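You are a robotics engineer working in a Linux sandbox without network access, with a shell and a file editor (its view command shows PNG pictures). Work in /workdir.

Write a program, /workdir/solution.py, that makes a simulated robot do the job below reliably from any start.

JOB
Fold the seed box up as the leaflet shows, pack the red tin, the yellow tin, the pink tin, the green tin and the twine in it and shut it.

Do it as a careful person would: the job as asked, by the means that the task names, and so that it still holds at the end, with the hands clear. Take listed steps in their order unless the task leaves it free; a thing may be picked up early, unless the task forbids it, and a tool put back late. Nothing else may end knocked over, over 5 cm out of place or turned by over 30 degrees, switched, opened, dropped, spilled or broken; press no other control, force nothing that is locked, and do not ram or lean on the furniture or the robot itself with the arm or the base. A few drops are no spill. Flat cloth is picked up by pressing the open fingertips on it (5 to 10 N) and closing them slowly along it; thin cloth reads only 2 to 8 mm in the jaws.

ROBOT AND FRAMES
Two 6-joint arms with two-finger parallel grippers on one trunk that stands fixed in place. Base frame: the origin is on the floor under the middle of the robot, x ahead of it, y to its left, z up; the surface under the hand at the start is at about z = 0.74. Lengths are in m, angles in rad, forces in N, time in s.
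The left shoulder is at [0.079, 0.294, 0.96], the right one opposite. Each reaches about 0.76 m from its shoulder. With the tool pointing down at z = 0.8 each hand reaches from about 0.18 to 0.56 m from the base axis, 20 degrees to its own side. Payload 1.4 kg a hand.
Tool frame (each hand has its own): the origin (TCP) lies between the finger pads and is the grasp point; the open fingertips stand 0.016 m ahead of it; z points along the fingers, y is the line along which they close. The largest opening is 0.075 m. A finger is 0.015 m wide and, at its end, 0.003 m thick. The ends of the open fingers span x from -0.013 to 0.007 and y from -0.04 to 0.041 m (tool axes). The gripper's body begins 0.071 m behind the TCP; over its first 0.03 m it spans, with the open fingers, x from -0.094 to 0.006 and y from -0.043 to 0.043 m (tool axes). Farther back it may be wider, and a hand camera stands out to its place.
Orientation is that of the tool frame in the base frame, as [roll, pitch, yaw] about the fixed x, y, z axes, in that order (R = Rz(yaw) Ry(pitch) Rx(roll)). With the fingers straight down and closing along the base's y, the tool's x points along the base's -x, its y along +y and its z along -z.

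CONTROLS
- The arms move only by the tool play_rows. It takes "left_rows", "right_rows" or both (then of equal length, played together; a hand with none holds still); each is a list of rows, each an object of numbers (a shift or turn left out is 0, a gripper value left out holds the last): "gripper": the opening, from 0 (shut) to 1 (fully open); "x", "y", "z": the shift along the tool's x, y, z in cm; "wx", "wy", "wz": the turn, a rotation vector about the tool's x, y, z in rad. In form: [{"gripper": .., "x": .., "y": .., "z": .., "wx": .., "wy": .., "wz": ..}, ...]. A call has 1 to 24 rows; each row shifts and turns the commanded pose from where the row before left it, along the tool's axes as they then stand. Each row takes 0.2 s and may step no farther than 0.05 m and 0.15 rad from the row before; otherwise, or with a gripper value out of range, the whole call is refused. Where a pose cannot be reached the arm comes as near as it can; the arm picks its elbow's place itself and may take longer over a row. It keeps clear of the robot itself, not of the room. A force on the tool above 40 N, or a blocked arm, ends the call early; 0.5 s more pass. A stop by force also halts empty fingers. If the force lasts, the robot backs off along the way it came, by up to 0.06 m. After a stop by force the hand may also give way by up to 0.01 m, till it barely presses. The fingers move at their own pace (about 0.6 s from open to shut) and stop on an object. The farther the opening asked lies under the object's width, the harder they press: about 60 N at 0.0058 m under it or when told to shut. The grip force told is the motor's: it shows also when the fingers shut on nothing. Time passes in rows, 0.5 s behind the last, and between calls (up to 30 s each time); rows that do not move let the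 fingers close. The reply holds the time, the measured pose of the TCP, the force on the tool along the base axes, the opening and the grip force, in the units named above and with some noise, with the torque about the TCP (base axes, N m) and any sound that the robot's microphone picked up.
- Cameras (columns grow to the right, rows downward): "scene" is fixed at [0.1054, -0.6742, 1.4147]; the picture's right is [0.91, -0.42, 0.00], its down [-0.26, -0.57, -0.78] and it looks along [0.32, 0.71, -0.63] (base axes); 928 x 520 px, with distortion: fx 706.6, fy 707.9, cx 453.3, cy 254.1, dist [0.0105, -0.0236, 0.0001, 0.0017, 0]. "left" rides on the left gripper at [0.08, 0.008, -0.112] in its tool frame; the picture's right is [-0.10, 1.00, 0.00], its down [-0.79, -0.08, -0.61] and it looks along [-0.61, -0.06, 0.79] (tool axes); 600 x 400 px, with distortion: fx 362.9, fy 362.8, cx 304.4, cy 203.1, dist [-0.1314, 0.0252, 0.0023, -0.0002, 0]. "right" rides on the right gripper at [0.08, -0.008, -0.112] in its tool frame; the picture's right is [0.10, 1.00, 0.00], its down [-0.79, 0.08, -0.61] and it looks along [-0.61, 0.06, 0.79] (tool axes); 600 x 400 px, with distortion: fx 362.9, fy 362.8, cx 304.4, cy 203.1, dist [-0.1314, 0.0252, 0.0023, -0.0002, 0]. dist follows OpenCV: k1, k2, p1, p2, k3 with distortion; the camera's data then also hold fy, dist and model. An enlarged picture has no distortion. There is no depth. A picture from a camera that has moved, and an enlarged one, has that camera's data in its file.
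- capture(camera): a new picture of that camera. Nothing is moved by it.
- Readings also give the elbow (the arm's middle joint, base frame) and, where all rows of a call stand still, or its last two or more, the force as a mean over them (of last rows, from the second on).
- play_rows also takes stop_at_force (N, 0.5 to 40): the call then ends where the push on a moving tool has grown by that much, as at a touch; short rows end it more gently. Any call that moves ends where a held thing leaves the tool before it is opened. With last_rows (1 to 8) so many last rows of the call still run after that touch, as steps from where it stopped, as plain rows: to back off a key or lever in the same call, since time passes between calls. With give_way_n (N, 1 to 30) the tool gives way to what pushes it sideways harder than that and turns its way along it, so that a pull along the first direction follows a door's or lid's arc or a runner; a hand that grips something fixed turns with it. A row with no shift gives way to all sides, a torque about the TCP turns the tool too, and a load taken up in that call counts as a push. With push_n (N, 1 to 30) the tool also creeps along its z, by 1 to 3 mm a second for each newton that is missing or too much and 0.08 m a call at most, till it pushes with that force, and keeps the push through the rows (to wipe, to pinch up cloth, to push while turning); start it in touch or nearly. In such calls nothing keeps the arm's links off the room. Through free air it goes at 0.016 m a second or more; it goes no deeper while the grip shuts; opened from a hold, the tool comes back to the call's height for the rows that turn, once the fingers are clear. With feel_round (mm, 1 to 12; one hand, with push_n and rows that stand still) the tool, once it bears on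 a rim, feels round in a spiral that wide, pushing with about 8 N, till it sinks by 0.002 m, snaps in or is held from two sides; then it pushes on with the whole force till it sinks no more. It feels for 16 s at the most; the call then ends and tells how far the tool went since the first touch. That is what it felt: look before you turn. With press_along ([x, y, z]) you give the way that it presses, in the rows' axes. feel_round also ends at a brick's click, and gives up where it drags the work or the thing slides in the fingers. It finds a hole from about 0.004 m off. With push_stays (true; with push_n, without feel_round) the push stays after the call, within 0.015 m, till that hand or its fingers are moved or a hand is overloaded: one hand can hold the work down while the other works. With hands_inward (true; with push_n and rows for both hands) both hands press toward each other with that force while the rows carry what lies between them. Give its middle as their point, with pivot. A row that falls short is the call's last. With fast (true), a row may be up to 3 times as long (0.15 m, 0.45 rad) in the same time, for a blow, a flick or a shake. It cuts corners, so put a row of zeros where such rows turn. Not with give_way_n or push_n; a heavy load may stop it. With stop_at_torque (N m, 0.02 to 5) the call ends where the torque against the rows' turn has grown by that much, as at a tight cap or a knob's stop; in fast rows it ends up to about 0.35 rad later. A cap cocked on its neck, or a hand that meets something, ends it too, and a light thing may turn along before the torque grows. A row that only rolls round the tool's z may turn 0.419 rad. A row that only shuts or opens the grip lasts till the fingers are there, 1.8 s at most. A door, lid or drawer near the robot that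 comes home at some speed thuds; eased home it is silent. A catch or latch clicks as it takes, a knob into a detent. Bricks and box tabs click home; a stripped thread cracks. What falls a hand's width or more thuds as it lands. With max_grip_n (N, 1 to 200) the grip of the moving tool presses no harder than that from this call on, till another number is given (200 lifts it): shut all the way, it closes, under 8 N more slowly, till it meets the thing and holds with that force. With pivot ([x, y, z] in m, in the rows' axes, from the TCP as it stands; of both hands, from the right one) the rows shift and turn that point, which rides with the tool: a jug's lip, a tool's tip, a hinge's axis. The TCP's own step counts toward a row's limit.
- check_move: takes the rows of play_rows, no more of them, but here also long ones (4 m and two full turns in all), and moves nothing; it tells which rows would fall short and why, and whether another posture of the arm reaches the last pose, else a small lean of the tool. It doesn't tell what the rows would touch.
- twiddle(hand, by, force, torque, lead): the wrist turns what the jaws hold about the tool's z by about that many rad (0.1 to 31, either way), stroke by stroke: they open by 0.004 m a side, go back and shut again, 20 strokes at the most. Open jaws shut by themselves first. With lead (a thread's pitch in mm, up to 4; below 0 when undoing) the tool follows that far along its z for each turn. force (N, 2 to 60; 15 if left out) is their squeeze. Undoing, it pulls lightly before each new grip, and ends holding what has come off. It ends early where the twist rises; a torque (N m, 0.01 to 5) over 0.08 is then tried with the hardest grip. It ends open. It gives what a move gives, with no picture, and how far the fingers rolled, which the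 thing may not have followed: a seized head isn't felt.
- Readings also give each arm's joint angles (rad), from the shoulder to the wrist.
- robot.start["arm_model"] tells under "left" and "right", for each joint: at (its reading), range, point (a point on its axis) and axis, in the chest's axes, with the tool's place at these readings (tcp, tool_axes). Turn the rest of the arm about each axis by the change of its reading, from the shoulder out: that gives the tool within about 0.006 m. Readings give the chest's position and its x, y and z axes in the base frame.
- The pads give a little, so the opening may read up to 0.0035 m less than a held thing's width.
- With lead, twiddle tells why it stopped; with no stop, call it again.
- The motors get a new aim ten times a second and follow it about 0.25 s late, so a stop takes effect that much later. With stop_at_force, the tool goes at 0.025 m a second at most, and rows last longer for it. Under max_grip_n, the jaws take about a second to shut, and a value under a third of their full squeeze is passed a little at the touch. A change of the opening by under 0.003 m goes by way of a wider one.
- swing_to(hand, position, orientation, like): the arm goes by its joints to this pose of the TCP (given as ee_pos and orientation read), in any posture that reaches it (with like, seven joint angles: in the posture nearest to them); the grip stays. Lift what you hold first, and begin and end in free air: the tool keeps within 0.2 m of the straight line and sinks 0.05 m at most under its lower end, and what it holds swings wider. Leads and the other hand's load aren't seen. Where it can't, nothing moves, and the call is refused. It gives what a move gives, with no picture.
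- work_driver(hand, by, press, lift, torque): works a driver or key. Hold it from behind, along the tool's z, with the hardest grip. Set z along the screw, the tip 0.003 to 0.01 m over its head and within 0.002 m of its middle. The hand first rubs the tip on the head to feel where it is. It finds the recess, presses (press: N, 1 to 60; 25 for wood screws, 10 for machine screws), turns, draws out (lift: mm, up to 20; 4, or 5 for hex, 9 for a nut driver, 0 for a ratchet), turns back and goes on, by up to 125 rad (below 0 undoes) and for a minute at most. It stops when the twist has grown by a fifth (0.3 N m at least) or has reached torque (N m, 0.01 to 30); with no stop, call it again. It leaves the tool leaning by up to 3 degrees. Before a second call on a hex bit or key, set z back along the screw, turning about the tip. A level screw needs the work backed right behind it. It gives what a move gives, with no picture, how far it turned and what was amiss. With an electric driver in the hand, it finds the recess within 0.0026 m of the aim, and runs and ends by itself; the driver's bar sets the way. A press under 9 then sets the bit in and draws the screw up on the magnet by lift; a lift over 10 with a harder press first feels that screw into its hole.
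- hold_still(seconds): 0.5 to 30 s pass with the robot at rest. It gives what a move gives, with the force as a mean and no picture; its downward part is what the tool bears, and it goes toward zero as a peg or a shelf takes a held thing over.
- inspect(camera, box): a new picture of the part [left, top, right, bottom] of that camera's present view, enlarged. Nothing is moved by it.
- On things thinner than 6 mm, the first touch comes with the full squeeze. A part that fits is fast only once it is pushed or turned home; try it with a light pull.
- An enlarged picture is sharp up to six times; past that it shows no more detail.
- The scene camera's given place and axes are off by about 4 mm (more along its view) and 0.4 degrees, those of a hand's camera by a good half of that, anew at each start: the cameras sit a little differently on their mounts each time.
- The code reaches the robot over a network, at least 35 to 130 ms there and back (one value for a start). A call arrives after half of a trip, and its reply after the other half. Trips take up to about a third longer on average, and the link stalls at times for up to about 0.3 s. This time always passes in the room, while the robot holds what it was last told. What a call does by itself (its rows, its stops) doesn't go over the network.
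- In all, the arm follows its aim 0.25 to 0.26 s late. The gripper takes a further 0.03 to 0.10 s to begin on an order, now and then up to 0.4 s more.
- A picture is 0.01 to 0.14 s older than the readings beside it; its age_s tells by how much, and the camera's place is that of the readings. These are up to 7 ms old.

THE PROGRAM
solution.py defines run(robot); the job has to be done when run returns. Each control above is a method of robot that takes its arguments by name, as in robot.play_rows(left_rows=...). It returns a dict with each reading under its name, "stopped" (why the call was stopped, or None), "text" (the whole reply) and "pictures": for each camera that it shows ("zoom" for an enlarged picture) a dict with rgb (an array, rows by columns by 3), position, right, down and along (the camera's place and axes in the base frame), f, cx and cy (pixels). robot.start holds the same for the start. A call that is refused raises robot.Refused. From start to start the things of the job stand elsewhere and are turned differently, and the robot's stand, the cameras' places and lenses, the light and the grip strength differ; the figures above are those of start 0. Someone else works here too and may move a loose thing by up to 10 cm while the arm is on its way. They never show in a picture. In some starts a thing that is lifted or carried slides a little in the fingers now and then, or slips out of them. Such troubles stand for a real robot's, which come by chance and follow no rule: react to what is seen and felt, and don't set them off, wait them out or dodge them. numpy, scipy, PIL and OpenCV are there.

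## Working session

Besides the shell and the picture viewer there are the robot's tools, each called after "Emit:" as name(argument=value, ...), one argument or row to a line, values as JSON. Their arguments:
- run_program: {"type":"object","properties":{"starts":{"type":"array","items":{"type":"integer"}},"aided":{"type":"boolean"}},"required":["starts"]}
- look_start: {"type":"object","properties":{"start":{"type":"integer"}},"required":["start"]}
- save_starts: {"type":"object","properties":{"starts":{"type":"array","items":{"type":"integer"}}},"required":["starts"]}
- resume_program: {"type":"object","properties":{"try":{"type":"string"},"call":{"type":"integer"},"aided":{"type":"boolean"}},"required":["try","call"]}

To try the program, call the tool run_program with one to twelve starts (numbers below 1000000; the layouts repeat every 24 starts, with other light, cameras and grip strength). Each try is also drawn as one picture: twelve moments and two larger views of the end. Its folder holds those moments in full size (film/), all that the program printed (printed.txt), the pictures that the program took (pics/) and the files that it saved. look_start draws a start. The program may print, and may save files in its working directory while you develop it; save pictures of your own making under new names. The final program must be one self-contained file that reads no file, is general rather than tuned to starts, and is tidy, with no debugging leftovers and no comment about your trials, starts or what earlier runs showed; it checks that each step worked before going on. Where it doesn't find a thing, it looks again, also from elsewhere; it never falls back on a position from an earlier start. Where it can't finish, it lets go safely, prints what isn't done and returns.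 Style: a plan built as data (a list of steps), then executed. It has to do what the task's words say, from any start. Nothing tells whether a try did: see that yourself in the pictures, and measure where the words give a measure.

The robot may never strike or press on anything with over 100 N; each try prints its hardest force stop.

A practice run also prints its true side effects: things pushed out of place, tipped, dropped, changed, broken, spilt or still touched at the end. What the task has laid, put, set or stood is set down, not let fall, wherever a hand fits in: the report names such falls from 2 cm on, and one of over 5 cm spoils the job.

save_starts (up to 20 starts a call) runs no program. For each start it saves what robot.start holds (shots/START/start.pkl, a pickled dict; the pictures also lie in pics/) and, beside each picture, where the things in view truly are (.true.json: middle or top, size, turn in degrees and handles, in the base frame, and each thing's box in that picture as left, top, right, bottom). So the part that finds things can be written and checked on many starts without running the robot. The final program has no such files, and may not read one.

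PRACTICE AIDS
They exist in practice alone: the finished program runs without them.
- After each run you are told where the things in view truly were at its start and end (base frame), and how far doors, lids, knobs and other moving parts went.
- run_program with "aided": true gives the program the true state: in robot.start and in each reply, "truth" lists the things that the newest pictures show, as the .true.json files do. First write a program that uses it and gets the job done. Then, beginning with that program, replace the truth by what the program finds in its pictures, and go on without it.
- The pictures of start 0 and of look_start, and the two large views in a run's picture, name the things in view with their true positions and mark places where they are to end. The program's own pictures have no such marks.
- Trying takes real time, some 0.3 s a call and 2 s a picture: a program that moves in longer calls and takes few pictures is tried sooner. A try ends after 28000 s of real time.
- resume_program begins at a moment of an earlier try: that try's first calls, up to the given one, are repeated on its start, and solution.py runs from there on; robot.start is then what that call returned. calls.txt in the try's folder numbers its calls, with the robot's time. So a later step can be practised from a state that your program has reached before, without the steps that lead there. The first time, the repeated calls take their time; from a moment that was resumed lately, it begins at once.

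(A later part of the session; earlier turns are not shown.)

```bash
cd /workdir; head -c 25000 dev/job.py
```

```text
def cos_sin(degrees):
    return np.cos(np.radians(degrees)), np.sin(np.radians(degrees))


def direction(degrees):
    return np.array(cos_sin(degrees))


def key_in(F, R, place, point=(0, 0, 16), push=(0, 0, 0), grip=None, **how):
    """The key that puts a point of the tool (mm) at a place (mm) of the frame F; R and push are in that frame too."""
    point = np.array(point) / 1000
    T = F @ pose(R, np.array(place) / 1000 - R @ point)
    return Key(T, None if grip is None else grip / 1000, F[:3, :3] @ push, point, **how)


def on_wall(F, s, flip, pitch, u, v, **how):
    """The key for fingers that straddle a raised side or ear from above, at these flat coordinates."""
    R = np.c_[[0, -s * flip, 0], [0, 0, flip], [-s, 0, 0]] @ ry(np.radians(pitch))
    return key_in(F, R, (s * u, v, 0), **how)


# What swings up with a crease: each panel, its length (mm) and its share in the bending.
STRIPS = {'front': (('front', 51.2, 1.0), ('top', 6.4, 0.45), ('inner', 49.8, 0.42)), 
          'back': (('back', 51.2, 1.0), ('lid', 143.2, 0.75), ('flap', 43.5, 0.2)),
          **{f'{end} {part}': ((f'{end} {part}', length, 1.0),) for end in ('far', 'near') for part, length in (('side', 51.5), ('wing', 42))}}
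LID_HINGE = np.array([-153.2, 51.2])
# The finger's way behind the lid: angles of back wall and lid, distance from the hinge, opening, lean and push.
LID_WAY = ((54, 28, 95, 30, 42, (-1, -0.8)), (51, 26, 60, 50, 48, (-2, -1.5)), (49, 24, 30, 52, 50, (-3, -2.5)), (62, 24, 24, 56, 50, (-3.5, -1.5)),
           (76, 24, 22, 56, 50, (-4, -1)), (88, 24, 22, 56, 50, (-4, -1.5)), (90, 34, 28, 56, 50, (-3.5, -2.5)), (90, 45, 35, 56, 50, (-3, -3.5)),
           (90, 56, 38, 56, 50, (-2, -5.5)), (90, 56, 40, 56, 50, (-1, -5.5)))


class Crease:
    """Keys for a hand that closes across a flat crease: x runs outward over the panel, z up (mm, degrees, N)."""

    def __init__(self, world, name, along, hand, flip, pitch):
        _, point, axis, _ = PANELS[name]
        self.local = pose(np.c_[np.cross(UP, axis), -axis, UP], point + np.abs(axis) * along / 1000)
        self.name, self.along, self.hand, self.flip, self.pitch = name, along, hand, flip, pitch
        self.overlap, self.skew = 12, 0.0
        self.panels, lengths, shares = zip(*STRIPS[name])
        self.lengths, self.shares, self.length = np.array(lengths), np.array(shares), sum(lengths)
        self.follow(world)

    def follow(self, world):
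        self.frame = world.box @ self.local
        self.rest = np.array([world.fold[panel] for panel in self.panels])

    def finger(self, side, x, z, opening, lean, push, **how):
        R = ry(-np.radians(lean + self.skew)) @ attitude(-90 * self.flip, self.pitch)
        point = (0.5 + np.clip(self.pitch, -5.5, 5.5), side * self.flip * opening / 2, 16)
        return key_in(self.frame, R, (x, 0, z), point, (push[0], 0, push[1]), **how)

    def outer(self, x, z, opening=75, lean=0, push=(0, 0), **how):
        return self.finger(1, x, z, opening, lean, push, **how)

    def middle(self, x, z, opening=75, lean=0, push=(0, 0), **how):
        return self.finger(0, x, z, opening, lean, push, **how)

    def inner(self, x, z, opening=75, lean=0, push=(0, 0), **how):
        return self.finger(-1, x, z, opening, lean, push, **how)

    def bent(self, angle):
        change = (angle - self.rest[0]) * self.shares
        return self.rest + np.r_[change[0], np.minimum(change[1:], 10)]

    def touch(self, angles, overlap=0.0):
        """Where a fingertip is that reaches this far past the edge; and the last panel's direction."""
        directions = np.array([cos_sin(a) for a in np.cumsum(angles)])
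        c, s = directions[-1]
        return self.lengths @ directions + [1.5 * s, -1.5 * c] - overlap * (directions[-1] if c < 0 else np.array([0, 1])), c, s

    def arc(self, angle, force, bite=4.5, **how):
        """The outer pad presses square on the panel with this force; where it has little hold, it leans with the panel."""
        angles = self.bent(angle)
        (place, c, s), slope = self.touch(angles, self.overlap), angles.sum()
        lean = np.interp(slope, (self.rest.sum(), 35, 70), (-4, 10 if self.overlap < 6 else 0, 0)) if self.rest.sum() < 30 else 0
        along = np.interp(slope, (20, 60), (bite, 0)) * (force > 0) + 0.2 * force
        opening = np.interp(slope, (40, 70), (75, 35)) if len(angles) > 1 else 75
        return self.outer(*place, opening, lean, force * np.array([-s, c]) - along * np.array([c, s]), grip=opening, **how)

    def approach(self):
        (x, z), _, _ = self.touch(self.rest)
        return [self.outer(x + 12, z + 45), self.outer(x + 9, max(z - 14, -1.5), lean=-6)]

    def held(self, angle, slope, force=0, **how):
        """The jaws hold the last panel at this slope, with the others at their angle and pushed outward."""
        place = self.lengths[:-1].sum() * direction(angle) + (self.lengths[-1] - 18) * direction(slope)
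        return self.middle(*place, 3, slope - 90, force * direction(angle - 90), **how)

    def palm(self, force, sway=0, **how):
        """The hand, pitched along the rolled wall between its fingers, bears on that wall's top with its heel."""
        R = attitude(-90 * self.flip, -27)
        key = key_in(self.frame, R, (-3.2, 0, 17), push=(sway, 0, -force), **how)
        key.point = np.array([-0.094, 0, -0.071])
        return key

    def roll(self, slope, force, **how):
        """The inner fingertip bears down on the inner wall; past level, the outer pad backs the front wall."""
        top = np.interp(slope, (150, 200, 230, 270), (6, 12, 30, 90))
        place = self.touch((90, top, slope - 90 - top), 11)[0] + [np.interp(slope, (170, 200, 215, 245), (0, 9, 8, 0)), 0]
        lean = np.interp(slope, (200, 260), (-20, 0))
        opening = min(65, (1.5 - place[0]) / cos_sin(lean)[0] + np.interp(slope, (165, 235, 250), (25, 12, 0)))
        return self.inner(*place, opening, lean, (np.interp(slope, (150, 180, 230, 270), (-2, 0, 0, -4)), -force), grip=opening, **how)

    def behind_lid(self, back, lid, reach, opening=0, lean=35, push=(0, 0), off=2, **how):
        """At the back wall's crease: the inner fingertip is behind the lid, so far from its hinge."""
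        place = 51.2 * direction(back) + reach * direction(back + lid) + (1.5 + off) * direction(back + lid - 90)
        return self.inner(*place, opening, -lean, push, grip=opening, **how)

    def over_lid(self):
        return [self.behind_lid(*self.rest[:2], reach, 0, 30, off=off) for reach, off in ((200, 0), (175, 22), (130, 18))]

    def on_rim(self, height, force=0, **how):
        """At the front wall's crease: the shut fingers bear on that wall's top from outside."""
        return self.middle(-3 + 0.5 * height, 54 + height, 0, -42, (-0.3 * force, -force), grip=0, **how)

    def astride(self, slope, flap, gap=0, height=0, **how):
        """The inner fingertip is on the lid at this slope, and the outer one on the flap at this angle to it, or a gap away."""
        edge = LID_HINGE + [0, height] + 143.2 * direction(slope)
        on_lid = edge - 30 * direction(slope) + 1.5 * direction(slope + 90)
        x, z = edge + 31 * direction(slope - flap) + (1.5 + gap) * direction(slope - flap + 90) - on_lid
        return self.inner(*on_lid, np.hypot(x, z), np.degrees(np.arctan2(z, x)), grip=np.hypot(x, z), **how)

    def flush(self, slope, force=0, opening=36, lean=3, **how):
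        """The inner fingertip presses on the lid till the outer one meets the front wall's top."""
        return self.inner(*LID_HINGE + [0, 1.5] + 113 * direction(slope), opening, lean, (0, -force), grip=opening, **how)

    def felt(self, arm):
        """The panel's angle by the place of the outer fingertip, and the force with which that presses square on it."""
        tip = 1000 * apply(inverse(self.frame) @ arm.T, arm.point)[::2]
        angle = min(np.arange(0.0, 180), key=lambda a: np.linalg.norm((self.touch(self.bent(a), self.overlap)[0] - tip) * [1, 0.5]))
        _, c, s = self.touch(self.bent(angle))
        return angle, self.frame[:3, :3].T @ arm.needed() @ [-s, 0, c]


class Hold:
    """Shut fingers that pin a flat panel to the table."""

    def __init__(self, hand, spot, R):
        self.hand, self.spot, self.R, self.against = hand, spot, R, np.zeros(3)
        self.corner = min(((x, y, 16) for x in (-5, 6) for y in (-2, 2)), key=lambda c: R[2] @ c)

    def key(self, box, height, force=0, **how):
        back = -self.R[:, 2] * height * 0.5 * [1, 1, 0]
        return key_in(box, self.R, np.array([*self.spot, 1.5 + height]) + back, self.corner, force * (0.2 * self.against - UP), grip=0, **how)


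# The outline of the blank with its far side up, and where fingertips go beyond it at the walls and at the lid.
BLANK = [(u, v, CELL) for name, (*_, outline) in PANELS.items() if 'far' not in name or 'wing' in name
         for a, b in zip(outline, np.roll(outline, -1, 0)) for u, v in np.linspace(a, b, 6)]
RIMS = {'walls': np.array(BLANK + [(0, 0.21, CELL), (0.115, 0.135, CELL), (0.115, -0.135, CELL), (0, -0.34, CELL)]),
        'lid': np.array([p for p in BLANK if p[1] < 0.08] + [(0, 0.13, CELL), (0, -0.34, CELL), (0.16, -0.215, CELL)])}
LEANS = [rz(np.radians(bearing)) @ ry(np.radians(lean)) @ attitude(spin) for lean in (35, 20, 48) for bearing in range(0, 360, 30) for spin in range(0, 360, 90)]


CARRY = 60
CORNERS = [np.array([u, v, CARD / 2]) for u in (-0.055, 0.055) for v in (-0.032, 0.02)]
TIN_RIM = np.array([[0.018 * c, 0.018 * s, 0.004] for c, s in map(cos_sin, range(0, 360, 45))])
MIDDLE = np.array([0, -0.006, CARD / 2])


def grasp(foot, bearing, pitch, height=0, **how):
    """The key for fingers round a thing that stands at this foot, or so many mm above it."""
    return key_in(np.eye(4), attitude(bearing, pitch), 1000 * foot + [0, 0, 14 + height], (0, 0, 8), **how)


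class Job:
    def __init__(self, robot):
        self.robot, self.hands, self.world = robot, Hands(robot), World()
        self.router = Router(self.hands, self.world)
        self.eyes = Eyes(robot, self.hands, self.world, self.router)
        self.hold, self.work, self.touched, self.setbacks = None, None, (), 0

    def look(self, hand, expected=None, back=True):
        self.eyes.look(hand, expected, back)

    def move(self, hand, *keys, **options):
        self.hands.move({hand: list(keys)}, **options)
        if DEV: rep(self, hand)

    def whim(self):
        """A cost by chance, so that a step that has gone wrong is tried in another way."""
        return 0.003 * self.setbacks * self.eyes.chance.random()

    def sweep(self, hand, keys):
        """How much room (m) a hand has along its keys, from its joints' ends and from the room; and what it sweeps."""
        arm, shapes, room = self.hands[hand], [], 1.0
        for key in keys:
            q, reach = arm.joints(key.T)
            if reach < 0.03:
                return -1.0, None
            shapes.append(balls(arm, q, OPEN if key.grip is None else key.grip))
            room = min(room, reach / 10, self.world.gap_to_room(shapes[-1]) + 0.005, gap_to_robot(balls(arm, q, OPEN, as_read=True)))
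        return room, tuple(np.concatenate(part) for part in zip(*shapes))

    def holds(self, hand, spots, states, leans):
        """The ways in which a hand can pin the box, with the room that each leaves, its cost and its shape."""
        arm, box, found = self.hands[hand], self.world.box, []
        frames = [self.world.frames(**state) for state in states]
        for (*spot, cost), (rank, R) in product(spots, enumerate(leans)):
            hold = Hold(hand, spot, R)
            q, reach = arm.joints(hold.key(box, 0).T)
            if reach > 0.05 and arm.joints(hold.key(box, 70).T)[1] > 0.03:
                shape = balls(arm, q, 0.0)
                room = min(reach / 10, self.world.gap_to_room(shape) + 0.005)
                if room > 0.008:
                    high = shape[0][:, 2] - shape[1] > TABLE + 0.022
                    room = min([room] + [self.world.gap_to_box((shape[0][high], shape[1][high]), f) + 0.005 for f in frames])
                    found.append((room, cost + self.whim() + 0.002 * rank / len(leans) + 0.025 * (1 - arm.share(q, -20 * UP, TIP, 0.0)), hold, shape))
        return [f for f in found if f[0] > 0.008]

    def arrange(self, options, spots, states, leans=LEANS):
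        """Of the options (cost, hand, keys, stance) the stance with most room, and the other hand's hold to go with it."""
        ranked = []
        for cost, hand, keys, stance in options:
            (room, swept), cost = self.sweep(hand, keys), cost + self.whim()
            if room > 0.003:
                ranked.append((min(room, 0.02) - cost, room, cost, hand, swept, stance))
        best, holds = (-1.0, None, None), {}
        for score, room, cost, hand, swept, stance in sorted(ranked, key=lambda r: -r[0]):
            if score <= best[0]:
                break
            if not spots:
                return stance, None
            if hand not in holds:
                holds[hand] = self.holds(other_hand(hand), spots, states, leans)
            for hold_room, hold_cost, hold, shape in sorted(holds[hand], key=lambda h: h[1]):
                least = min(room, hold_room, 0.02)
                if least - cost - hold_cost > best[0]:
                    arm, first = self.hands[hold.hand], tuple(part[:len(shape[1])] for part in swept)
                    least = min(least, gap_between_arms(shape, swept))
                    if least > 0.002:
                        least = min(least, gap_between_arms(balls(arm, arm.joints(hold.key(self.world.box, 70).T)[0], 0.0), first))
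                    if least > 0.002 and least - cost - hold_cost > best[0]:
                        best = (least - cost - hold_cost, stance, hold)
        if best[1] is None:
            raise Trouble('the hands cannot get at the box where it lies')
        if DEV: print('arrange', round(best[0], 4), best[1] if isinstance(best[1], tuple) else [vars(best[1])[k] for k in ('hand', 'along', 'flip', 'pitch')], best[2].spot)
        return best[1:]

    def open_to(self, hand, opening):
        arm = self.hands[hand]
        if abs(arm.width - opening / 1000) > 0.004:
            self.hands.move({hand: [Key(arm.goal, opening / 1000, rest=3)]}, max_grip_n=200)

    def descend(self, hand, key, *before):
        """Comes down to a key, slowly at the end and with the joints' friction worked off just above it."""
        def above(height, speed):
            return Key(pose(key.T[:3, :3], key.T[:3, 3] + height * UP), key.grip, point=key.point, speed=speed)
        self.hands.move({hand: [*before, above(0.02, 0.12), above(0.006, 0.04)]})
        self.hands.settle([hand])
        self.move(hand, above(0, 0.015))

    def pin(self, hold, force):
        box, hand = self.world.box, hold.hand
        self.hands.move({hand: [hold.key(box, 20, speed=0.1), hold.key(box, 6, speed=0.04)]}, max_grip_n=200)
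        self.hands.settle([hand], within=0.002, tries=2)
        self.move(hand, hold.key(box, 0, speed=0.015), hold.key(box, 0, 3, rest=1), hold.key(box, 0, force / 2), hold.key(box, 0, force, rest=1))
        self.hold = hold, box

    def unpin(self):
        if self.hold:
            hold, box = self.hold
            self.hands.move({hold.hand: [hold.key(box, 0, 8), hold.key(box, 0, rest=1), hold.key(box, 70, speed=0.08)]})
            self.hold = None

    def lift_edge(self, crease, strength):
        """Pinches the panel's edge, with the inner finger on the card before the crease, and rolls the hand inward."""
        hand, arm, length, press = crease.hand, self.hands[crease.hand], crease.length, strength * np.array([-6, -17])
        self.engage(crease)
        for _ in range(3):
            self.move(hand, crease.middle(length - 37.5, 0, 75, -2, press, rest=2))
            miss = np.degrees(np.arcsin(crease.flip * arm.T[2, 1])) + 2 - crease.skew
            crease.skew = np.clip(crease.skew + miss, -6, 6)
            if DEV: print('level', round(miss, 1))
            if abs(miss) < 1:
                break
        self.move(hand, crease.middle(length - 36, 0, 72, -2, press, grip=0, rest=2), max_grip_n=7 * strength)
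        for leans, squeeze in (((-2, 0), 10), ((2, 4), 13), ((12, 22), 13)):
            opening = arm.width * 1000 + 1
            self.move(hand, *[crease.inner(length - opening, 1.5, opening, lean, press, speed=0.1) for lean in leans], max_grip_n=squeeze * strength, loose=True)
        x, opening = length - opening, arm.width * 1000
        self.move(hand, crease.inner(x, 1.5, opening, 8, press * [0, 0.4], grip=opening, speed=0.1), loose=True)
        self.move(hand, crease.inner(x, 1.5, 75, 4, (0, -2), grip=75, rest=2), crease.outer(length + 12, 45, speed=0.1), max_grip_n=200)

    def engage(self, crease, depth=10):
        """Brings the outer pad against the panel's edge, with the fingertip on the table where that edge is low."""
        (x, z), _, _ = crease.touch(crease.rest)
        height, press = (-1.5, -4.5) if z < depth + 2 else (z - depth, 0)
        crease.overlap = z - height
        self.descend(crease.hand, crease.outer(x + 9, height, lean=-6, grip=75), crease.outer(x + 12, z + 30))
        self.move(crease.hand, crease.outer(x + 9, height, lean=-6, push=(0, 2.2 * press), rest=int(press < 0)),
                  crease.outer(x, height, lean=-6, push=(-2, press), speed=0.03), crease.outer(x, height, lean=-6, push=(press - 2, press), rest=int(press < 0)))

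    def bend(self, crease, peak, strength):
        """Pushes a panel over toward the peak angle, step by step, with as much force as it turns out to need."""
        hand, angle, force, pace = crease.hand, crease.rest[0], 1.5 * strength, 19 if len(crease.rest) == 1 else 14
        bite = min(8.5, 19 * strength)
        self.engage(crease)
        if angle < 20:
            self.move(hand, *[crease.arc(angle + a, f * strength, bite, speed=0.045) for a, f in ((0.5, 0.5), (4, 1.5), (12, 3.5), (24, 5))])
            angle, force = angle + 22, 5 * strength
        for _ in range(18):
            if angle > peak - 3:
                break
            self.move(hand, crease.arc(min(angle + pace, peak + 6), force, 0.8 * bite, speed=0.06))
            before, (angle, force) = angle, crease.felt(self.hands[hand])
            force = np.clip(force, 0, 9.5 * strength)
            if angle < before + 2 and (angle > 120 or force > 9 * strength):
                break
        self.wait(8 if angle > 100 else 2)
        back = max(angle - 65, 0.35 * angle)
        x, z = crease.touch(crease.bent(back))[0]
        self.move(hand, *[crease.arc(a, 0, speed=0.08) for a in np.linspace(angle, back, 5)[1:]], crease.outer(x + 10, z + 35, grip=75, speed=0.1))

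    def creases(self, name, alongs, pitches=(0, 15, -15, 30, -30), flips=(1, -1)):
        return [(abs(along - alongs[0]) * 4e-5 + abs(pitch) * 3e-4, Crease(self.world, name, along, hand, flip, pitch))
                for along, hand, flip, pitch in product(alongs, HANDS, flips, pitches)]

    def get_at(self, creases, keys, spots, states, force=20):
        """Chooses among the ways to work at a crease, brings that hand to its first key, and pins the box with the other."""
        crease, hold = self.arrange([(cost, c.hand, keys(c), c) for cost, c in creases], spots, states)
        self.touched, hold.against = [name for name in crease.panels if name != 'top'], crease.local[:3, 0]
        self.open_to(hold.hand, 0)
        self.open_to(crease.hand, 75)
        self.router.go(**{hold.hand: hold.key(self.world.box, 70).T, crease.hand: keys(crease)[0].T})
        self.look(crease.hand)
        self.pin(hold, force)
        return crease

    def raise_panel(self, name, alongs, spots, strength, peak, enough):
        crease = self.get_at(self.creases(name, alongs), lambda c: c.approach() + [c.arc(a, 0) for a in (45, 90, peak + 5)] + [c.inner(-18, 1.5, lean=22)],
                             spots, [{name: 90}])
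        for attempt in range(6):
            crease.follow(self.world)
            if crease.rest[0] > enough:
                break
            if crease.rest[0] < 7 and attempt > 2:
                raise Trouble(f'the {name} does not lift')
            if crease.rest[0] < 7:
                self.lift_edge(crease, strength * (1 + 0.1 * attempt))
                self.look(crease.hand, {name: 8})
                self.world.fold[name] = max(self.world.fold[name], 5)
                crease.follow(self.world)
            self.bend(crease, peak, strength)
            self.look(crease.hand, {name: enough})
        else:
            raise Trouble(f'the {name} does not stay up')
        self.unpin()

    def wait(self, seconds):
        self.hands.take(self.robot.hold_still(seconds=seconds))

    def withdraw(self):
        """Lets go of the card and lifts both hands clear of it, the one that pins it last."""
        order, self.hold = sorted(HANDS, key=lambda hand: self.hands[hand].width < 0.0015), None
        for hand, arm in zip(order, map(self.hands.arm.get, order)):
            if arm.tip[2] < TABLE + 0.1:
                grip = min(arm.width + 0.02, OPEN) if arm.width > 0.0015 else None
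                with suppress(Trouble):
                    self.hands.move({hand: [Key(arm.T, grip, push=arm.push / 2), Key(arm.T, rest=2)]}, max_grip_n=200)
                inward, away = ((SHOULDER[hand] - arm.tip) * [1, 1, 0], unit(arm.tip - self.hands[other_hand(hand)].tip) * [1, 1, 0])
                for shift in (0 * UP, 0.05 * inward, 0.1 * inward, 0.03 * away, [0.03, 0, 0]):
                    with suppress(Trouble):
                        self.hands.move({hand: [Key(pose(arm.T[:3, :3], arm.T[:3, 3] + (TABLE + 0.1 - arm.tip[2]) * UP + shift), speed=0.08)]})
                        break

    def recover(self):
        """Takes the hands off, finds out how the box now lies, and slides it back if it has strayed."""
        self.withdraw()
        if self.world.goods:
            self.router.go(right=None, left=None)
            with suppress(Moved):
                self.look('left', {name: self.world.fold[name] for name in self.touched}, back=False)
            if self.work and self.world.fold['back'] < 40:
                self.place(self.work, 0.005)

    def survey(self):
        self.eyes.survey()

    def merit(self, box):
        """How good a place is to work at: with room round the card, and near the middle of both arms' reach."""
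        room = min(self.world.to_clutter(apply(box, RIMS[self.work])).min(), 0.009)
        return room - 0.02 * abs(box[1, 3] - 0.085) - 0.3 * abs(box[0, 3] - 0.375) - 0.03 * abs(yaw_of(box))

    def place(self, work, gain=0.002):
        """Slides the box to the best place for the work on its walls or its lid, if that is better than where it lies."""
        self.work = work
        places = product(np.arange(0.345, 0.4, 0.005), np.arange(0, 0.33, 0.01), np.radians(np.arange(-15, 16, 3)))
        goal = max((box_frame(*place) for place in places), key=self.merit)
        if DEV: print('place', (1000 * goal[:2, 3]).round(), np.degrees(yaw_of(goal)).round(), 'room', round(1000 * self.world.to_clutter(apply(goal, RIMS[work])).min()), 'gain', round(1000 * (self.merit(goal) - self.merit(self.world.box)), 1))
        if self.merit(goal) > self.merit(self.world.box) + gain:
            self.drag(goal)

    def drag(self, goal):
        """Slides the box to another place by its raised far side."""
        start, self.touched = self.world.box, ['far side']

        def key(box, stance, height=0, **how):
            _, flip, pitch, lean = stance
            return on_wall(panel_frames(box, {'far side': np.radians(lean)})['far side'], 1, flip, pitch, 126 + height, 0, **how)
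        options = []
        for stance in product(HANDS, (1, -1), (0, 15, -15, 30, -30), (self.world.fold['far side'], 90)):
            keys = [key(box, stance, height, grip=40) for box in (start, goal) for height in (0, 55)]
            options.append((abs(stance[2]) * 2e-4 + stance[3] * 1e-4, stance[0], keys, stance))
        stance, _ = self.arrange(options, [], [])
        hand = stance[0]
        self.open_to(hand, 40)
        self.router.go(**{hand: key(start, stance, 55).T, other_hand(hand): None})
        self.look(hand)
        start = self.world.box
        self.move(hand, key(start, stance, 25, speed=0.1), key(start, stance, speed=0.06))
        self.hands.settle([hand], within=0.002, tries=2)
        self.move(hand, key(start, stance, grip=0, rest=5), max_grip_n=30)
        self.move(hand, key(goal, stance, speed=0.07))
        self.hands.settle([hand], within=0.002, tries=2)
        self.world.box = goal
        self.move(hand, key(goal, stance, grip=40, rest=2), key(goal, stance, 55, speed=0.1), max_grip_n=200)
        self.look(hand, {'far side': self.world.fold['far side']}, back=False)

    def side(self, name):
        sign = 1 if name == 'far side' else -1
        spots = [(sign * u, v, abs(u - 30) * 2e-5 + abs(v) * 5e-5)
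```

```bash
cd /workdir; tail -c +25001 dev/job.py
```

```text
 for u in (-20, 10, 40) for v in (-50, -30, 30, 50)]
        self.raise_panel(name, (0, 25, -25), spots, 1.0, 135, 70)

    def ear(self, name):
        """Grips an ear from above and twists it in, well past square."""
        side = PANELS[name][0]
        s, t = (1 if 'far' in name else -1), (1 if 'front' in name else -1)

        def key(stance, angle, height=0, **how):
            _, flip, pitch, lean = stance
            return on_wall(self.world.frames(**{name: angle, side: lean})[name], s, flip, pitch, 130 + height, t * 118, **how)
        options = []
        for stance in product(HANDS, (1, -1), (0, 15, -15, 30, -30), (82, 90)):
            keys = [key(stance, a, grip=10) for a in (60, 100, 152)] + [key(stance, a, h, grip=60) for a in (20, 90) for h in (0, 50)]
            options.append((abs(stance[2]) * 2e-4 + (stance[3] - 82) * 2e-4, stance[0], keys, stance))
        spots = [(u, v, (350 - np.hypot(u - 96 * s, v - 73 * t)) * 1e-5) for u in (-60, 0, 60) for v in (-250, -180, 160)]
        stance, hold = self.arrange(options, spots, [{}])
        hand, start, self.touched = stance[0], max(self.world.fold[name], 20), [side, name]
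        self.open_to(hold.hand, 0)
        self.open_to(hand, 60)
        self.router.go(**{hold.hand: hold.key(self.world.box, 70).T, hand: key(stance, start, 50).T})
        self.look(hand)
        self.pin(hold, 12)
        self.move(hand, key(stance, start, 30, speed=0.1), key(stance, start, speed=0.06))
        self.hands.settle([hand], within=0.003, tries=1)
        self.move(hand, key(stance, start, grip=0, rest=5), max_grip_n=15)
        self.move(hand, *[key(stance, a, speed=0.3) for a in np.linspace(start, 152, 9)[1:]])
        self.wait(6)
        if DEV: rep(self, hand)
        self.move(hand, *[key(stance, a, speed=0.3) for a in np.linspace(152, 90, 5)[1:]])
        self.move(hand, key(stance, 90, grip=30, rest=2), key(stance, 90, 50, speed=0.1), max_grip_n=200)
        self.look(hand, {side: self.world.fold[side], name: 88}, back=False)
        self.unpin()
        if self.world.fold[name] < 80:
            raise Trouble(f'the {name} does not stay in')

    def front(self):
        """Raises the front wall, and breaks the inner wall's crease with that wall in the jaws."""
        spots = [(u, v, abs(u) * 2e-5 + abs(v + 20) * 4e-5) for u in (-30, 0, 30) for v in (-50, -35, -20)]
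        crease = self.get_at(self.creases('front', (0, 15, -15)), lambda c: c.approach() + [c.arc(20, 0), c.arc(45, 0), c.held(0, 90), c.held(98, 118)],
                             spots, [{'front': 90}])
        hand = crease.hand
        for attempt in range(7):
            crease.follow(self.world)
            if crease.rest[2] > 20 and crease.rest[0] > 35:
                break
            if crease.rest[0] < 9:
                if attempt > 3:
                    raise Trouble('the front wall does not lift')
                self.bend(crease, 45, 0.45)
                expected = {'front': 18, 'inner': 3}
            else:
                self.engage(crease, 18)
                self.move(hand, *[crease.arc(a, f, speed=0.06) for a, f in zip(np.linspace(crease.rest[0], 46, 4)[1:], (0.7, 1.4, 2))])
                (x, z), _, _ = crease.touch(crease.bent(46), 18)
                slope = crease.bent(46).sum() + 2
                self.move(hand, crease.outer(x, z, 20, slope - 88, (-2, 1), grip=20), crease.held(46, slope, -2, grip=0, rest=4), max_grip_n=50)
                self.move(hand, *[crease.held(*k, speed=0.06) for k in ((40, slope, 3), (30, 68, 4.5), (15, 70, 5), (0, 75, 6), (0, 90, 7))])
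                self.move(hand, *[crease.held(*k, speed=0.08) for k in ((15, 80, 2), (38, 85, -1), (60, 97, -3), (80, 108, -4), (98, 118, -5))])
                self.wait(2)
                self.move(hand, crease.held(80, 108, -2, speed=0.08), crease.held(58, 95, speed=0.08))
                self.move(hand, crease.held(58, 95, grip=65, rest=2), crease.middle(45, 125, 65, -10, speed=0.1), max_grip_n=200)
                expected = {'front': 50, 'inner': 36}
            self.look(hand, expected)
        else:
            raise Trouble('the front wall does not rise')
        self.unpin()

    def roll(self):
        """Rolls the inner wall over the ears, pinches it to the front wall and presses it down till its tabs click."""
        def behind(c, share, **how):
            angles = c.rest + share * ((90, 6, max(56, c.rest[1:].sum())) - c.rest)
            place = c.touch(angles, 12)[0] + [3 - 2 * share, 0]
            return c.inner(*place, 65, -20, 4.5 * share * direction(angles.sum() + 90), grip=65, **how)

        def approach(c):
            x, z = c.touch(c.rest)[0]
            if curled:
                return [c.outer(62, 75, 75, -20, grip=75), c.outer(50, 30, 75, -20, speed=0.1)]
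            return [c.inner(x + 20, z + 25, 65, -20, grip=65), c.inner(x + 12, z - 12, 65, -20, speed=0.1)]

        def upright(c):
            if curled:
                keys = [c.outer(*45 * direction(a - 2), 75, -20, (-f, 0), speed=0.06) for a, f in zip(np.linspace(c.rest[0], 90, 5), (0, 1, 2, 3, 4))]
                return keys + [c.outer(1.5, 45, 50, -20, (-4, 0), grip=50, rest=2)]
            return [behind(c, share, speed=0.06) for share in np.linspace(0, 1, 5)]
        curled = self.world.fold['top'] + self.world.fold['inner'] > 80
        if self.world.fold['front'] > 84 and self.world.fold['inner'] > 75:
            return
        creases = [c for flip in (1, -1) for c in self.creases('front', (-55 * flip, -40 * flip), (0,), (flip,))]
        spots = [(u, v, abs(u) * 2e-5 + abs(v + 20) * 4e-5) for u in (-30, 0, 30) for v in (-50, -35, -20)]
        crease = self.get_at(creases, lambda c: approach(c) + [c.roll(s, 0) for s in (150, 200, 270)] + [c.palm(0), c.middle(-3.5, 75)], spots, [{'front': 90}], 10)
        crease.follow(self.world)
        hand, arm = crease.hand, self.hands[crease.hand]
        self.move(hand, *approach(crease))
        self.hands.settle([hand], within=0.003, tries=1)
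        self.move(hand, *upright(crease))
        slope, force = 185 if curled else 152, 7
        for _ in range(16):
            self.move(hand, crease.roll(slope + 18, force, speed=0.05, rest=1), max_grip_n=50, loose=True)
            x, z = 1000 * apply(inverse(crease.frame) @ arm.T, arm.point)[::2]
            slope, force = np.degrees(np.arctan2(z - 57, x + 3)) % 360, np.clip(-arm.needed()[2] + 1, 7, 19)
            if slope > 213:
                break
        else:
            raise Trouble('the inner wall does not go over the ears')
        keys = [crease.roll(s, 14, speed=0.1, rest=rest) for s, rest in ((245, 0), (258, 0), (270, 10))]
        for key in keys:
            key.grip = 0
        self.hands.heard = ''
        self.move(hand, *keys, loose=True)
        for _ in range(5):
            if self.seat(crease):
                break
        self.move(hand, crease.palm(26, grip=18, rest=4), max_grip_n=12, loose=True)
        self.move(hand, crease.palm(3, grip=45, rest=2), crease.middle(-3.5, 75, speed=0.1), max_grip_n=200, loose=True)
        if 'click' not in self.hands.heard:
            self.world.fold.update(front=52, top=27, inner=70)
            raise Trouble('the tabs do not click into their slots')
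        self.world.fold.update({name: 90 for name in PANELS if 'side' in name or name.endswith('ear')}, top=88)
        self.look(hand, {'front': 89, 'inner': 92}, back=False)
        self.unpin()
        if self.world.fold['front'] < 84 or self.world.fold['inner'] < 75:
            raise Trouble('the front wall does not hold')

    def seat(self, crease):
        """Pinches the rolled wall flat, presses on its top and eases the pinch; tells whether the tabs have clicked."""
        move = partial(self.move, crease.hand, loose=True)
        move(crease.middle(-3.5, 17, 10, push=(0, -3), grip=0, speed=0.06, rest=6), max_grip_n=55)
        opening = 1000 * self.hands[crease.hand].width + 3
        move(crease.middle(1.5 - opening / 2, 17, opening, push=(0, -4), grip=opening, rest=3))
        move(crease.palm(4, speed=0.05, rest=1), crease.palm(10, rest=1), crease.palm(18, rest=1), crease.palm(26, rest=4))
        for squeeze in (35, 0) * 3:
            if 'click' in self.hands.heard:
                return True
            if squeeze:
                move(crease.palm(27, grip=0, rest=7), max_grip_n=squeeze)
            else:
                move(*[crease.palm(27, sway, grip=14, rest=2) for sway in (4, -4, 4, -4, 0)])
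        if 'click' not in self.hands.heard:
            move(crease.palm(3, grip=14, rest=2))
        return 'click' in self.hands.heard

    def wing(self, name):
        sign = 1 if 'far' in name else -1
        spots = [(sign * u, v, abs(u - 30) * 2e-5 + abs(v + 215) * 5e-5) for u in (-20, 10, 40) for v in (-255, -240, -185, -165, -145)]
        self.raise_panel(name, (-215, -200, -230), spots, 1.0, 168, 80)

    def flap(self):
        """Lifts the lid by its flap, takes the flap in the jaws and lays the lid down again under it."""
        spots = [(u, v, abs(u) * 2e-5 + abs(v + 50) * 4e-5) for u in (-30, 0, 30) for v in (-50, -20, 10)]
        crease = self.get_at(self.creases('back', (0, 25, -25)), lambda c: c.approach() + [c.arc(20, 0), c.arc(50, 0), c.held(57, 65), c.held(9, 95), c.held(9, 122)],
                             spots, [{'back': 60}])
        hand = crease.hand
        for _ in range(6):
            crease.follow(self.world)
            if crease.rest[2] > 50:
                break
            if crease.touch(crease.rest)[0][1] < 22:
                self.bend(crease, 32, 0.25)
                expected = {'back': 4, 'lid': 4, 'flap': 0}
            else:
                self.engage(crease, 18)
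                self.move(hand, *[crease.arc(a, f, speed=0.09) for a, f in zip(np.linspace(crease.rest[0], 50, 5)[1:], (0.3, 0.5, 0.7, 0.8))])
                (x, z), _, _ = crease.touch(crease.bent(50), 18)
                angle, slope = 50 + 0.74 * crease.bent(50)[1], crease.bent(50).sum()
                self.move(hand, crease.outer(x, z, 20, slope - 90, (-1, 0.5), grip=20), crease.held(angle, slope, -1, grip=0, rest=4), max_grip_n=50)
                self.move(hand, *[crease.held(*k, speed=0.1) for k in ((50, 70, 0.5), (38, 75, 1), (26, 80, 1.5), (16, 88, 1.5), (10, 100, 2), (9, 122, 2))])
                self.wait(3)
                self.move(hand, *[crease.held(*k, speed=0.1) for k in ((14, 110, 1), (22, 92, 0))])
                key = crease.held(22, 92, grip=50, rest=2)
                self.move(hand, key, Key(pose(key.T[:3, :3], key.T[:3, 3] + 0.06 * UP), speed=0.1), max_grip_n=200)
                expected = {'back': 15, 'lid': 8, 'flap': 62}
            self.look(hand, expected)
        else:
            raise Trouble('the flap does not stay up')
        self.unpin()

    def grasp_room(self, hand, name, foot, bearing, pitch, opening):
        """The room (m) that a hand has when it comes down round a thing that stands at this foot."""
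        arm, frames = self.hands[hand], self.world.frames()
        (q, reach), (_, above) = (arm.joints(grasp(foot, bearing, pitch, height).T) for height in (0, CARRY))
        if min(reach, above) < 0.03:
            return -1.0
        centres, radii = shape = balls(arm, q, opening / 1000)
        others = np.array([place for other, place in self.world.feet().items() if other != name])
        beside, over = cdist(centres[:, :2], others[:, :2]) - 0.0215, centres[:, 2:] - others[:, 2] - 0.022
        goods = np.min(np.hypot(np.maximum(beside, 0), np.maximum(over, 0)) - radii[:, None])
        del frames['floor']
        return min(reach / 10, goods + 0.003, self.world.gap_to_room(shape, picking=True), self.world.gap_to_box(shape, frames) + 0.002)

    def plan_carry(self, name, spots, pitches):
        """The hand, its bearing and pitch at the thing and at its new place, and that place; None if there is no way."""
        foot, best = self.world.feet()[name], (0.0, None)

        def stance(hand, foot, pitch, opening):
            natural = np.degrees(np.arctan2(*(foot - SHOULDER[hand])[1::-1]))
            return max((min(self.grasp_room(hand, name, foot, natural + turn, pitch, opening), 0.008) - 1e-5 * abs(turn) - self.whim() / 3, natural + turn, pitch)
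                       for turn in range(-90, 91, 15))
        for hand, pitch in product(HANDS, pitches):
            room, *take = stance(hand, foot, pitch, 60)
            for rank, place in enumerate(spots):
                cost = 2e-4 * rank + 2e-5 * abs(pitch - 20)
                if room - cost > best[0]:
                    there, *put = stance(hand, apply(self.world.box, place), pitch, 44)
                    best = max(best, (min(room, there) - cost, (hand, take, put, place)), key=lambda b: b[0])
        if DEV: print('carry', name, round(1000 * best[0], 1), best[1] and f'{best[1][0]} {np.round(best[1][1])} {np.round(best[1][2])} {1000 * best[1][3][:2]}')
        return best[1] if best[0] > 0.003 else None

    def carry_over(self, hand, start, end):
        """Takes a held thing from over one place to over another, as low as the box allows; both are (foot, bearing, pitch)."""
        arm, frames, ways = self.hands[hand], self.world.frames(), []
        gate = apply(self.world.box, [0.15, 0.01, 0])
        for rise, feet in product((12, 30, 50, 70), ([start[0], end[0]], [start[0], gate, end[0]])):
            lengths = np.r_[0, np.cumsum(np.linalg.norm(np.diff(feet, axis=0), axis=1))]
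            keys, room = [], 0.014
            for length in np.linspace(0, lengths[-1], 3 + int(lengths[-1] / 0.03))[1:]:
                foot = np.array([np.interp(length, lengths, part) for part in np.transpose(feet)])
                height = CARRY + rise * min(1, length / 0.03, (lengths[-1] - length) / 0.03)
                keys.append(grasp(foot, np.interp(length, lengths[[0, -1]], (start[1], end[1])), start[2], height, speed=0.15))
                q, reach = arm.joints(keys[-1].T)
                hand_shape, thing = balls(arm, q, arm.width), (foot + height / 1000 * UP + TIN_RIM, 0.004)
                room = min(room, reach / 2, self.world.gap_to_box(hand_shape, frames), self.world.gap_to_box(thing, frames), self.world.gap_to_room(hand_shape))
            ways.append((room - 5e-5 * rise - 0.005 * lengths[-1], keys))
        if DEV: print('way', [round(1000 * w[0]) for w in ways])
        self.move(hand, *max(ways, key=lambda way: way[0])[1])

    def pick_up(self, hand, name, foot, *stance):
        self.router.go(**{hand: grasp(foot, *stance, CARRY).T})
        self.move(hand, grasp(foot, *stance, 45, grip=60, speed=0.08), grasp(foot, *stance, 24, speed=0.05))
        self.hands.settle([hand], within=0.0015, tries=2)
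        self.move(hand, grasp(foot, *stance, 5, speed=0.04))
        self.hands.settle([hand], within=0.0015, tries=1)
        self.move(hand, grasp(foot, *stance, speed=0.02))
        self.move(hand, grasp(foot, *stance, grip=0, rest=6), max_grip_n=40)
        if abs(self.hands[hand].width + 0.001 - GOODS[name][1]) > 0.004:
            raise Trouble(f'the {name} is not in the fingers')
        self.move(hand, grasp(foot, *stance, 15, speed=0.04), grasp(foot, *stance, CARRY, speed=0.08))

    def set_down(self, hand, foot, *stance):
        self.move(hand, grasp(foot, *stance, 28, speed=0.06))
        self.hands.settle([hand], within=0.002, tries=1)
        self.move(hand, grasp(foot, *stance, 6, speed=0.04), grasp(foot, *stance, -1, speed=0.02), grasp(foot, *stance, -1, push=(0, 0, -3), rest=2))
        self.move(hand, grasp(foot, *stance, -1, push=(0, 0, -1), grip=50, rest=3), grasp(foot, *stance, 25, speed=0.05),
                  grasp(foot, *stance, CARRY + 10, speed=0.1), grasp(foot, *stance, CARRY + 10, grip=75, rest=2), max_grip_n=200)

    def carry(self, name, hand, take, put, place):
        """Looks closely at a thing, picks it up and sets it down in the box; if the box has strayed, puts the thing back."""
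        arm, before = self.hands[hand], self.world.feet()[name]
        self.open_to(hand, 75)
        self.router.go(**{other_hand(hand): None})
        foot = self.world.goods[name] = self.eyes.sight(hand, name, before, take[0])
        self.world.packed.pop(name, None)
        if np.linalg.norm(foot - before) > 0.012:
            raise Moved(f'the {name} has shifted')
        target = apply(self.world.box, place)
        self.pick_up(hand, name, foot, *take)
        try:
            self.carry_over(hand, (foot, *take), (target, *put))
            self.hands.settle([hand], within=0.003, tries=1)
            fit = self.eyes.track(hand, [], False, most=1)
            if fit:
                self.eyes.accept(fit)
            else:
                self.look(other_hand(hand), back=False)
        except Trouble:
            here = np.r_[apply(arm.T, [0, 0, 0.008])[:2], foot[2]]
            if arm.width > 0.03 and self.hands.reading[hand + '_finger_force'] > 10:
                self.router.go(**{other_hand(hand): None})
                self.carry_over(hand, (here, *put), (foot, *take))
                self.set_down(hand, foot, *take)
            else:
                self.world.goods[name] = here
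            raise
        target = self.world.goods[name] = apply(self.world.box, place)
        self.set_down(hand, target, *put)
        self.world.goods[name] = self.eyes.sight(hand, name, target, put[0])
        place = apply(inverse(self.world.box), self.world.goods[name])
        if abs(place[0]) > 0.066 or not -0.048 < place[1] < 0.034:
            raise Trouble(f'the {name} is not well inside the box')
        self.world.packed[name] = place

    def pack(self, name):
        """Brings a thing to a free corner of the box, by way of its middle if need be; the last one stays there."""
        self.touched = []
        for _ in range(2):
            taken = np.array([place for other, place in self.world.packed.items() if other != name] + [np.ones(3)])
            corners = [place for place in CORNERS if cdist([place], taken).min() > 0.035]
            direct = corners and self.plan_carry(name, corners, (20, 28, 36, 12, 44))
            plan = direct or self.plan_carry(name, [MIDDLE], (20, 28, 36, 12, 44, 52))
            if not plan:
                raise Trouble(f'the hands cannot bring the {name} into the box')
            self.carry(name, *plan)
            if direct or not corners:
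                break

    def shut(self):
        """One hand pushes the lid over and backs the box; the other straddles the lid's front edge and leads the flap in."""
        self.touched = ['back', 'lid', 'flap']
        rear, _ = self.arrange([(cost, c.hand, c.over_lid() + [c.behind_lid(*k) for k in LID_WAY[::2]], c)
                                for cost, c in self.creases('back', (0, 25, -25)) if c.hand == 'right'], [], [])
        fore, _ = self.arrange([(cost, c.hand, [c.on_rim(0), c.on_rim(70), c.astride(40, 62, 10, 30), c.astride(14, 108), c.flush(0)], c)
                                for cost, c in self.creases('front', (0, 25, -25)) if c.hand == 'left'], [], [])
        for hand in HANDS:
            self.open_to(hand, 0)
        self.router.go(left=fore.on_rim(70).T, right=rear.over_lid()[0].T)
        self.look('right')
        for crease in (rear, fore):
            crease.follow(self.world)
        self.swing_lid(rear, fore)
        self.tuck_flap(rear, fore)
        self.wait(5)
        self.look('left', {'back': 90, 'lid': 90}, back=False)
        if self.world.fold['back'] + self.world.fold['lid'] < 175:
            raise Trouble('the lid does not stay shut')

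    def swing_lid(self, rear, fore):
        """Pins the front wall and pushes the lid over, low down, so that the back wall stands before the wings come in."""
        self.move('left', fore.on_rim(20, speed=0.1), fore.on_rim(6, speed=0.04))
        self.hands.settle(['left'], within=0.002, tries=2)
        self.move('left', fore.on_rim(-1, speed=0.015), fore.on_rim(-1, 3, rest=1), fore.on_rim(-1, 6), fore.on_rim(-1, 12, rest=1))
        start = rear.rest[:2]
        self.move('right', *rear.over_lid(), *[rear.behind_lid(*start + s * ((56, 34) - start), 130, speed=0.08) for s in np.linspace(0, 1, 5)])
        for k in LID_WAY:
            self.move('right', rear.behind_lid(*k, speed=0.06), loose=True)
        self.move('left', fore.on_rim(-1, 5), fore.on_rim(0, rest=1), fore.on_rim(20, speed=0.08), fore.middle(70, 110, 0, -35), fore.astride(40, 62, 10, 50))
        self.world.fold['back'] = 90
        self.look('left', {'lid': 50, 'flap': self.world.fold['flap']})
        for crease in (rear, fore):
            crease.follow(self.world)

    def tuck_flap(self, rear, fore):
        """Holds the lid down with one finger, bends the flap in with the other, and presses the lid flush with the front wall."""
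        move, left = partial(self.move, loose=True), self.hands['left']
        slope, flap = 90 - self.world.fold['lid'], self.world.fold['flap']
        x, z = 1000 * apply(inverse(rear.frame) @ self.hands['right'].T, self.hands['right'].point)[::2]
        opening = np.clip((1.5 - x) / cos_sin(50)[0], 30, 70)

        def backing(height, force, down=0, off=0, **how):
            return rear.outer(1.5 + off, height, opening, -50, (-force, -down), grip=opening, **how)
        move('right', backing(z - opening * cos_sin(50)[1], 1, 5, rest=2))
        move('left', fore.astride(slope, flap, 10, 8, speed=0.08))
        self.hands.settle(['left'], within=0.002, tries=2)
        move('left', *[fore.astride(s, flap, 10, push=(0, -f), speed=0.04) for s, f in zip(np.linspace(slope, 26, 4), (0, 0.5, 1, 1.5))])
        move('right', backing(43, 1, speed=0.04, rest=1))
        snap(self, 0.16)
        for deepest in (108, 114, 120):
            down = 1.5
            for s, f, force in ((26, flap, 0), (25, 80, 0.8), (24, 95, 1.5), (23, deepest, 2.2), (19, deepest, 2.2), (14, deepest - 3, 2.2), (14, deepest - 3, 2.2)):
                self.hands.move({'left': [fore.astride(s, f, push=(-force, -down), speed=0.03, rest=1)], 'right': [backing(43, force + 1)]}, loose=True)
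                down = np.clip(0.3 - left.needed()[2], 1, down + 1.2)
                rep(self, 'left'); rep(self, 'right')
            if (left.tip - apply(left.goal, TIP))[2] < 0.0045:
                break
            self.hands.move({'left': [fore.astride(24, 95, push=(-1, -1), speed=0.04), fore.astride(26, flap, 6, push=(0, -1), rest=2)], 'right': [backing(43, 1)]}, loose=True)
        else:
            raise Trouble('the flap does not go in')
        snap(self, 0.16)
        self.hands.move({'left': [fore.astride(13, 92, 1, push=(0, -down), speed=0.06), fore.flush(12, down, 42, -12, speed=0.08), fore.flush(9, down, 40, rest=1)],
                         'right': [backing(43, 1.5)]}, loose=True)
        rep(self, 'left'); rep(self, 'right')
        for s, force in ((4, 4), (0, 6), (0, 9)):
            move('left', fore.flush(s, force, speed=0.04, rest=2))
        snap(self, 0.16)
        self.wait(4)
        self.hands.move({'left': [fore.flush(0, 3), fore.flush(0, rest=1), fore.middle(-22, 125, speed=0.06)],
                         'right': [backing(43, 0, rest=1), backing(50, 0, off=14), backing(110, 0, off=34)]}, loose=True)
```

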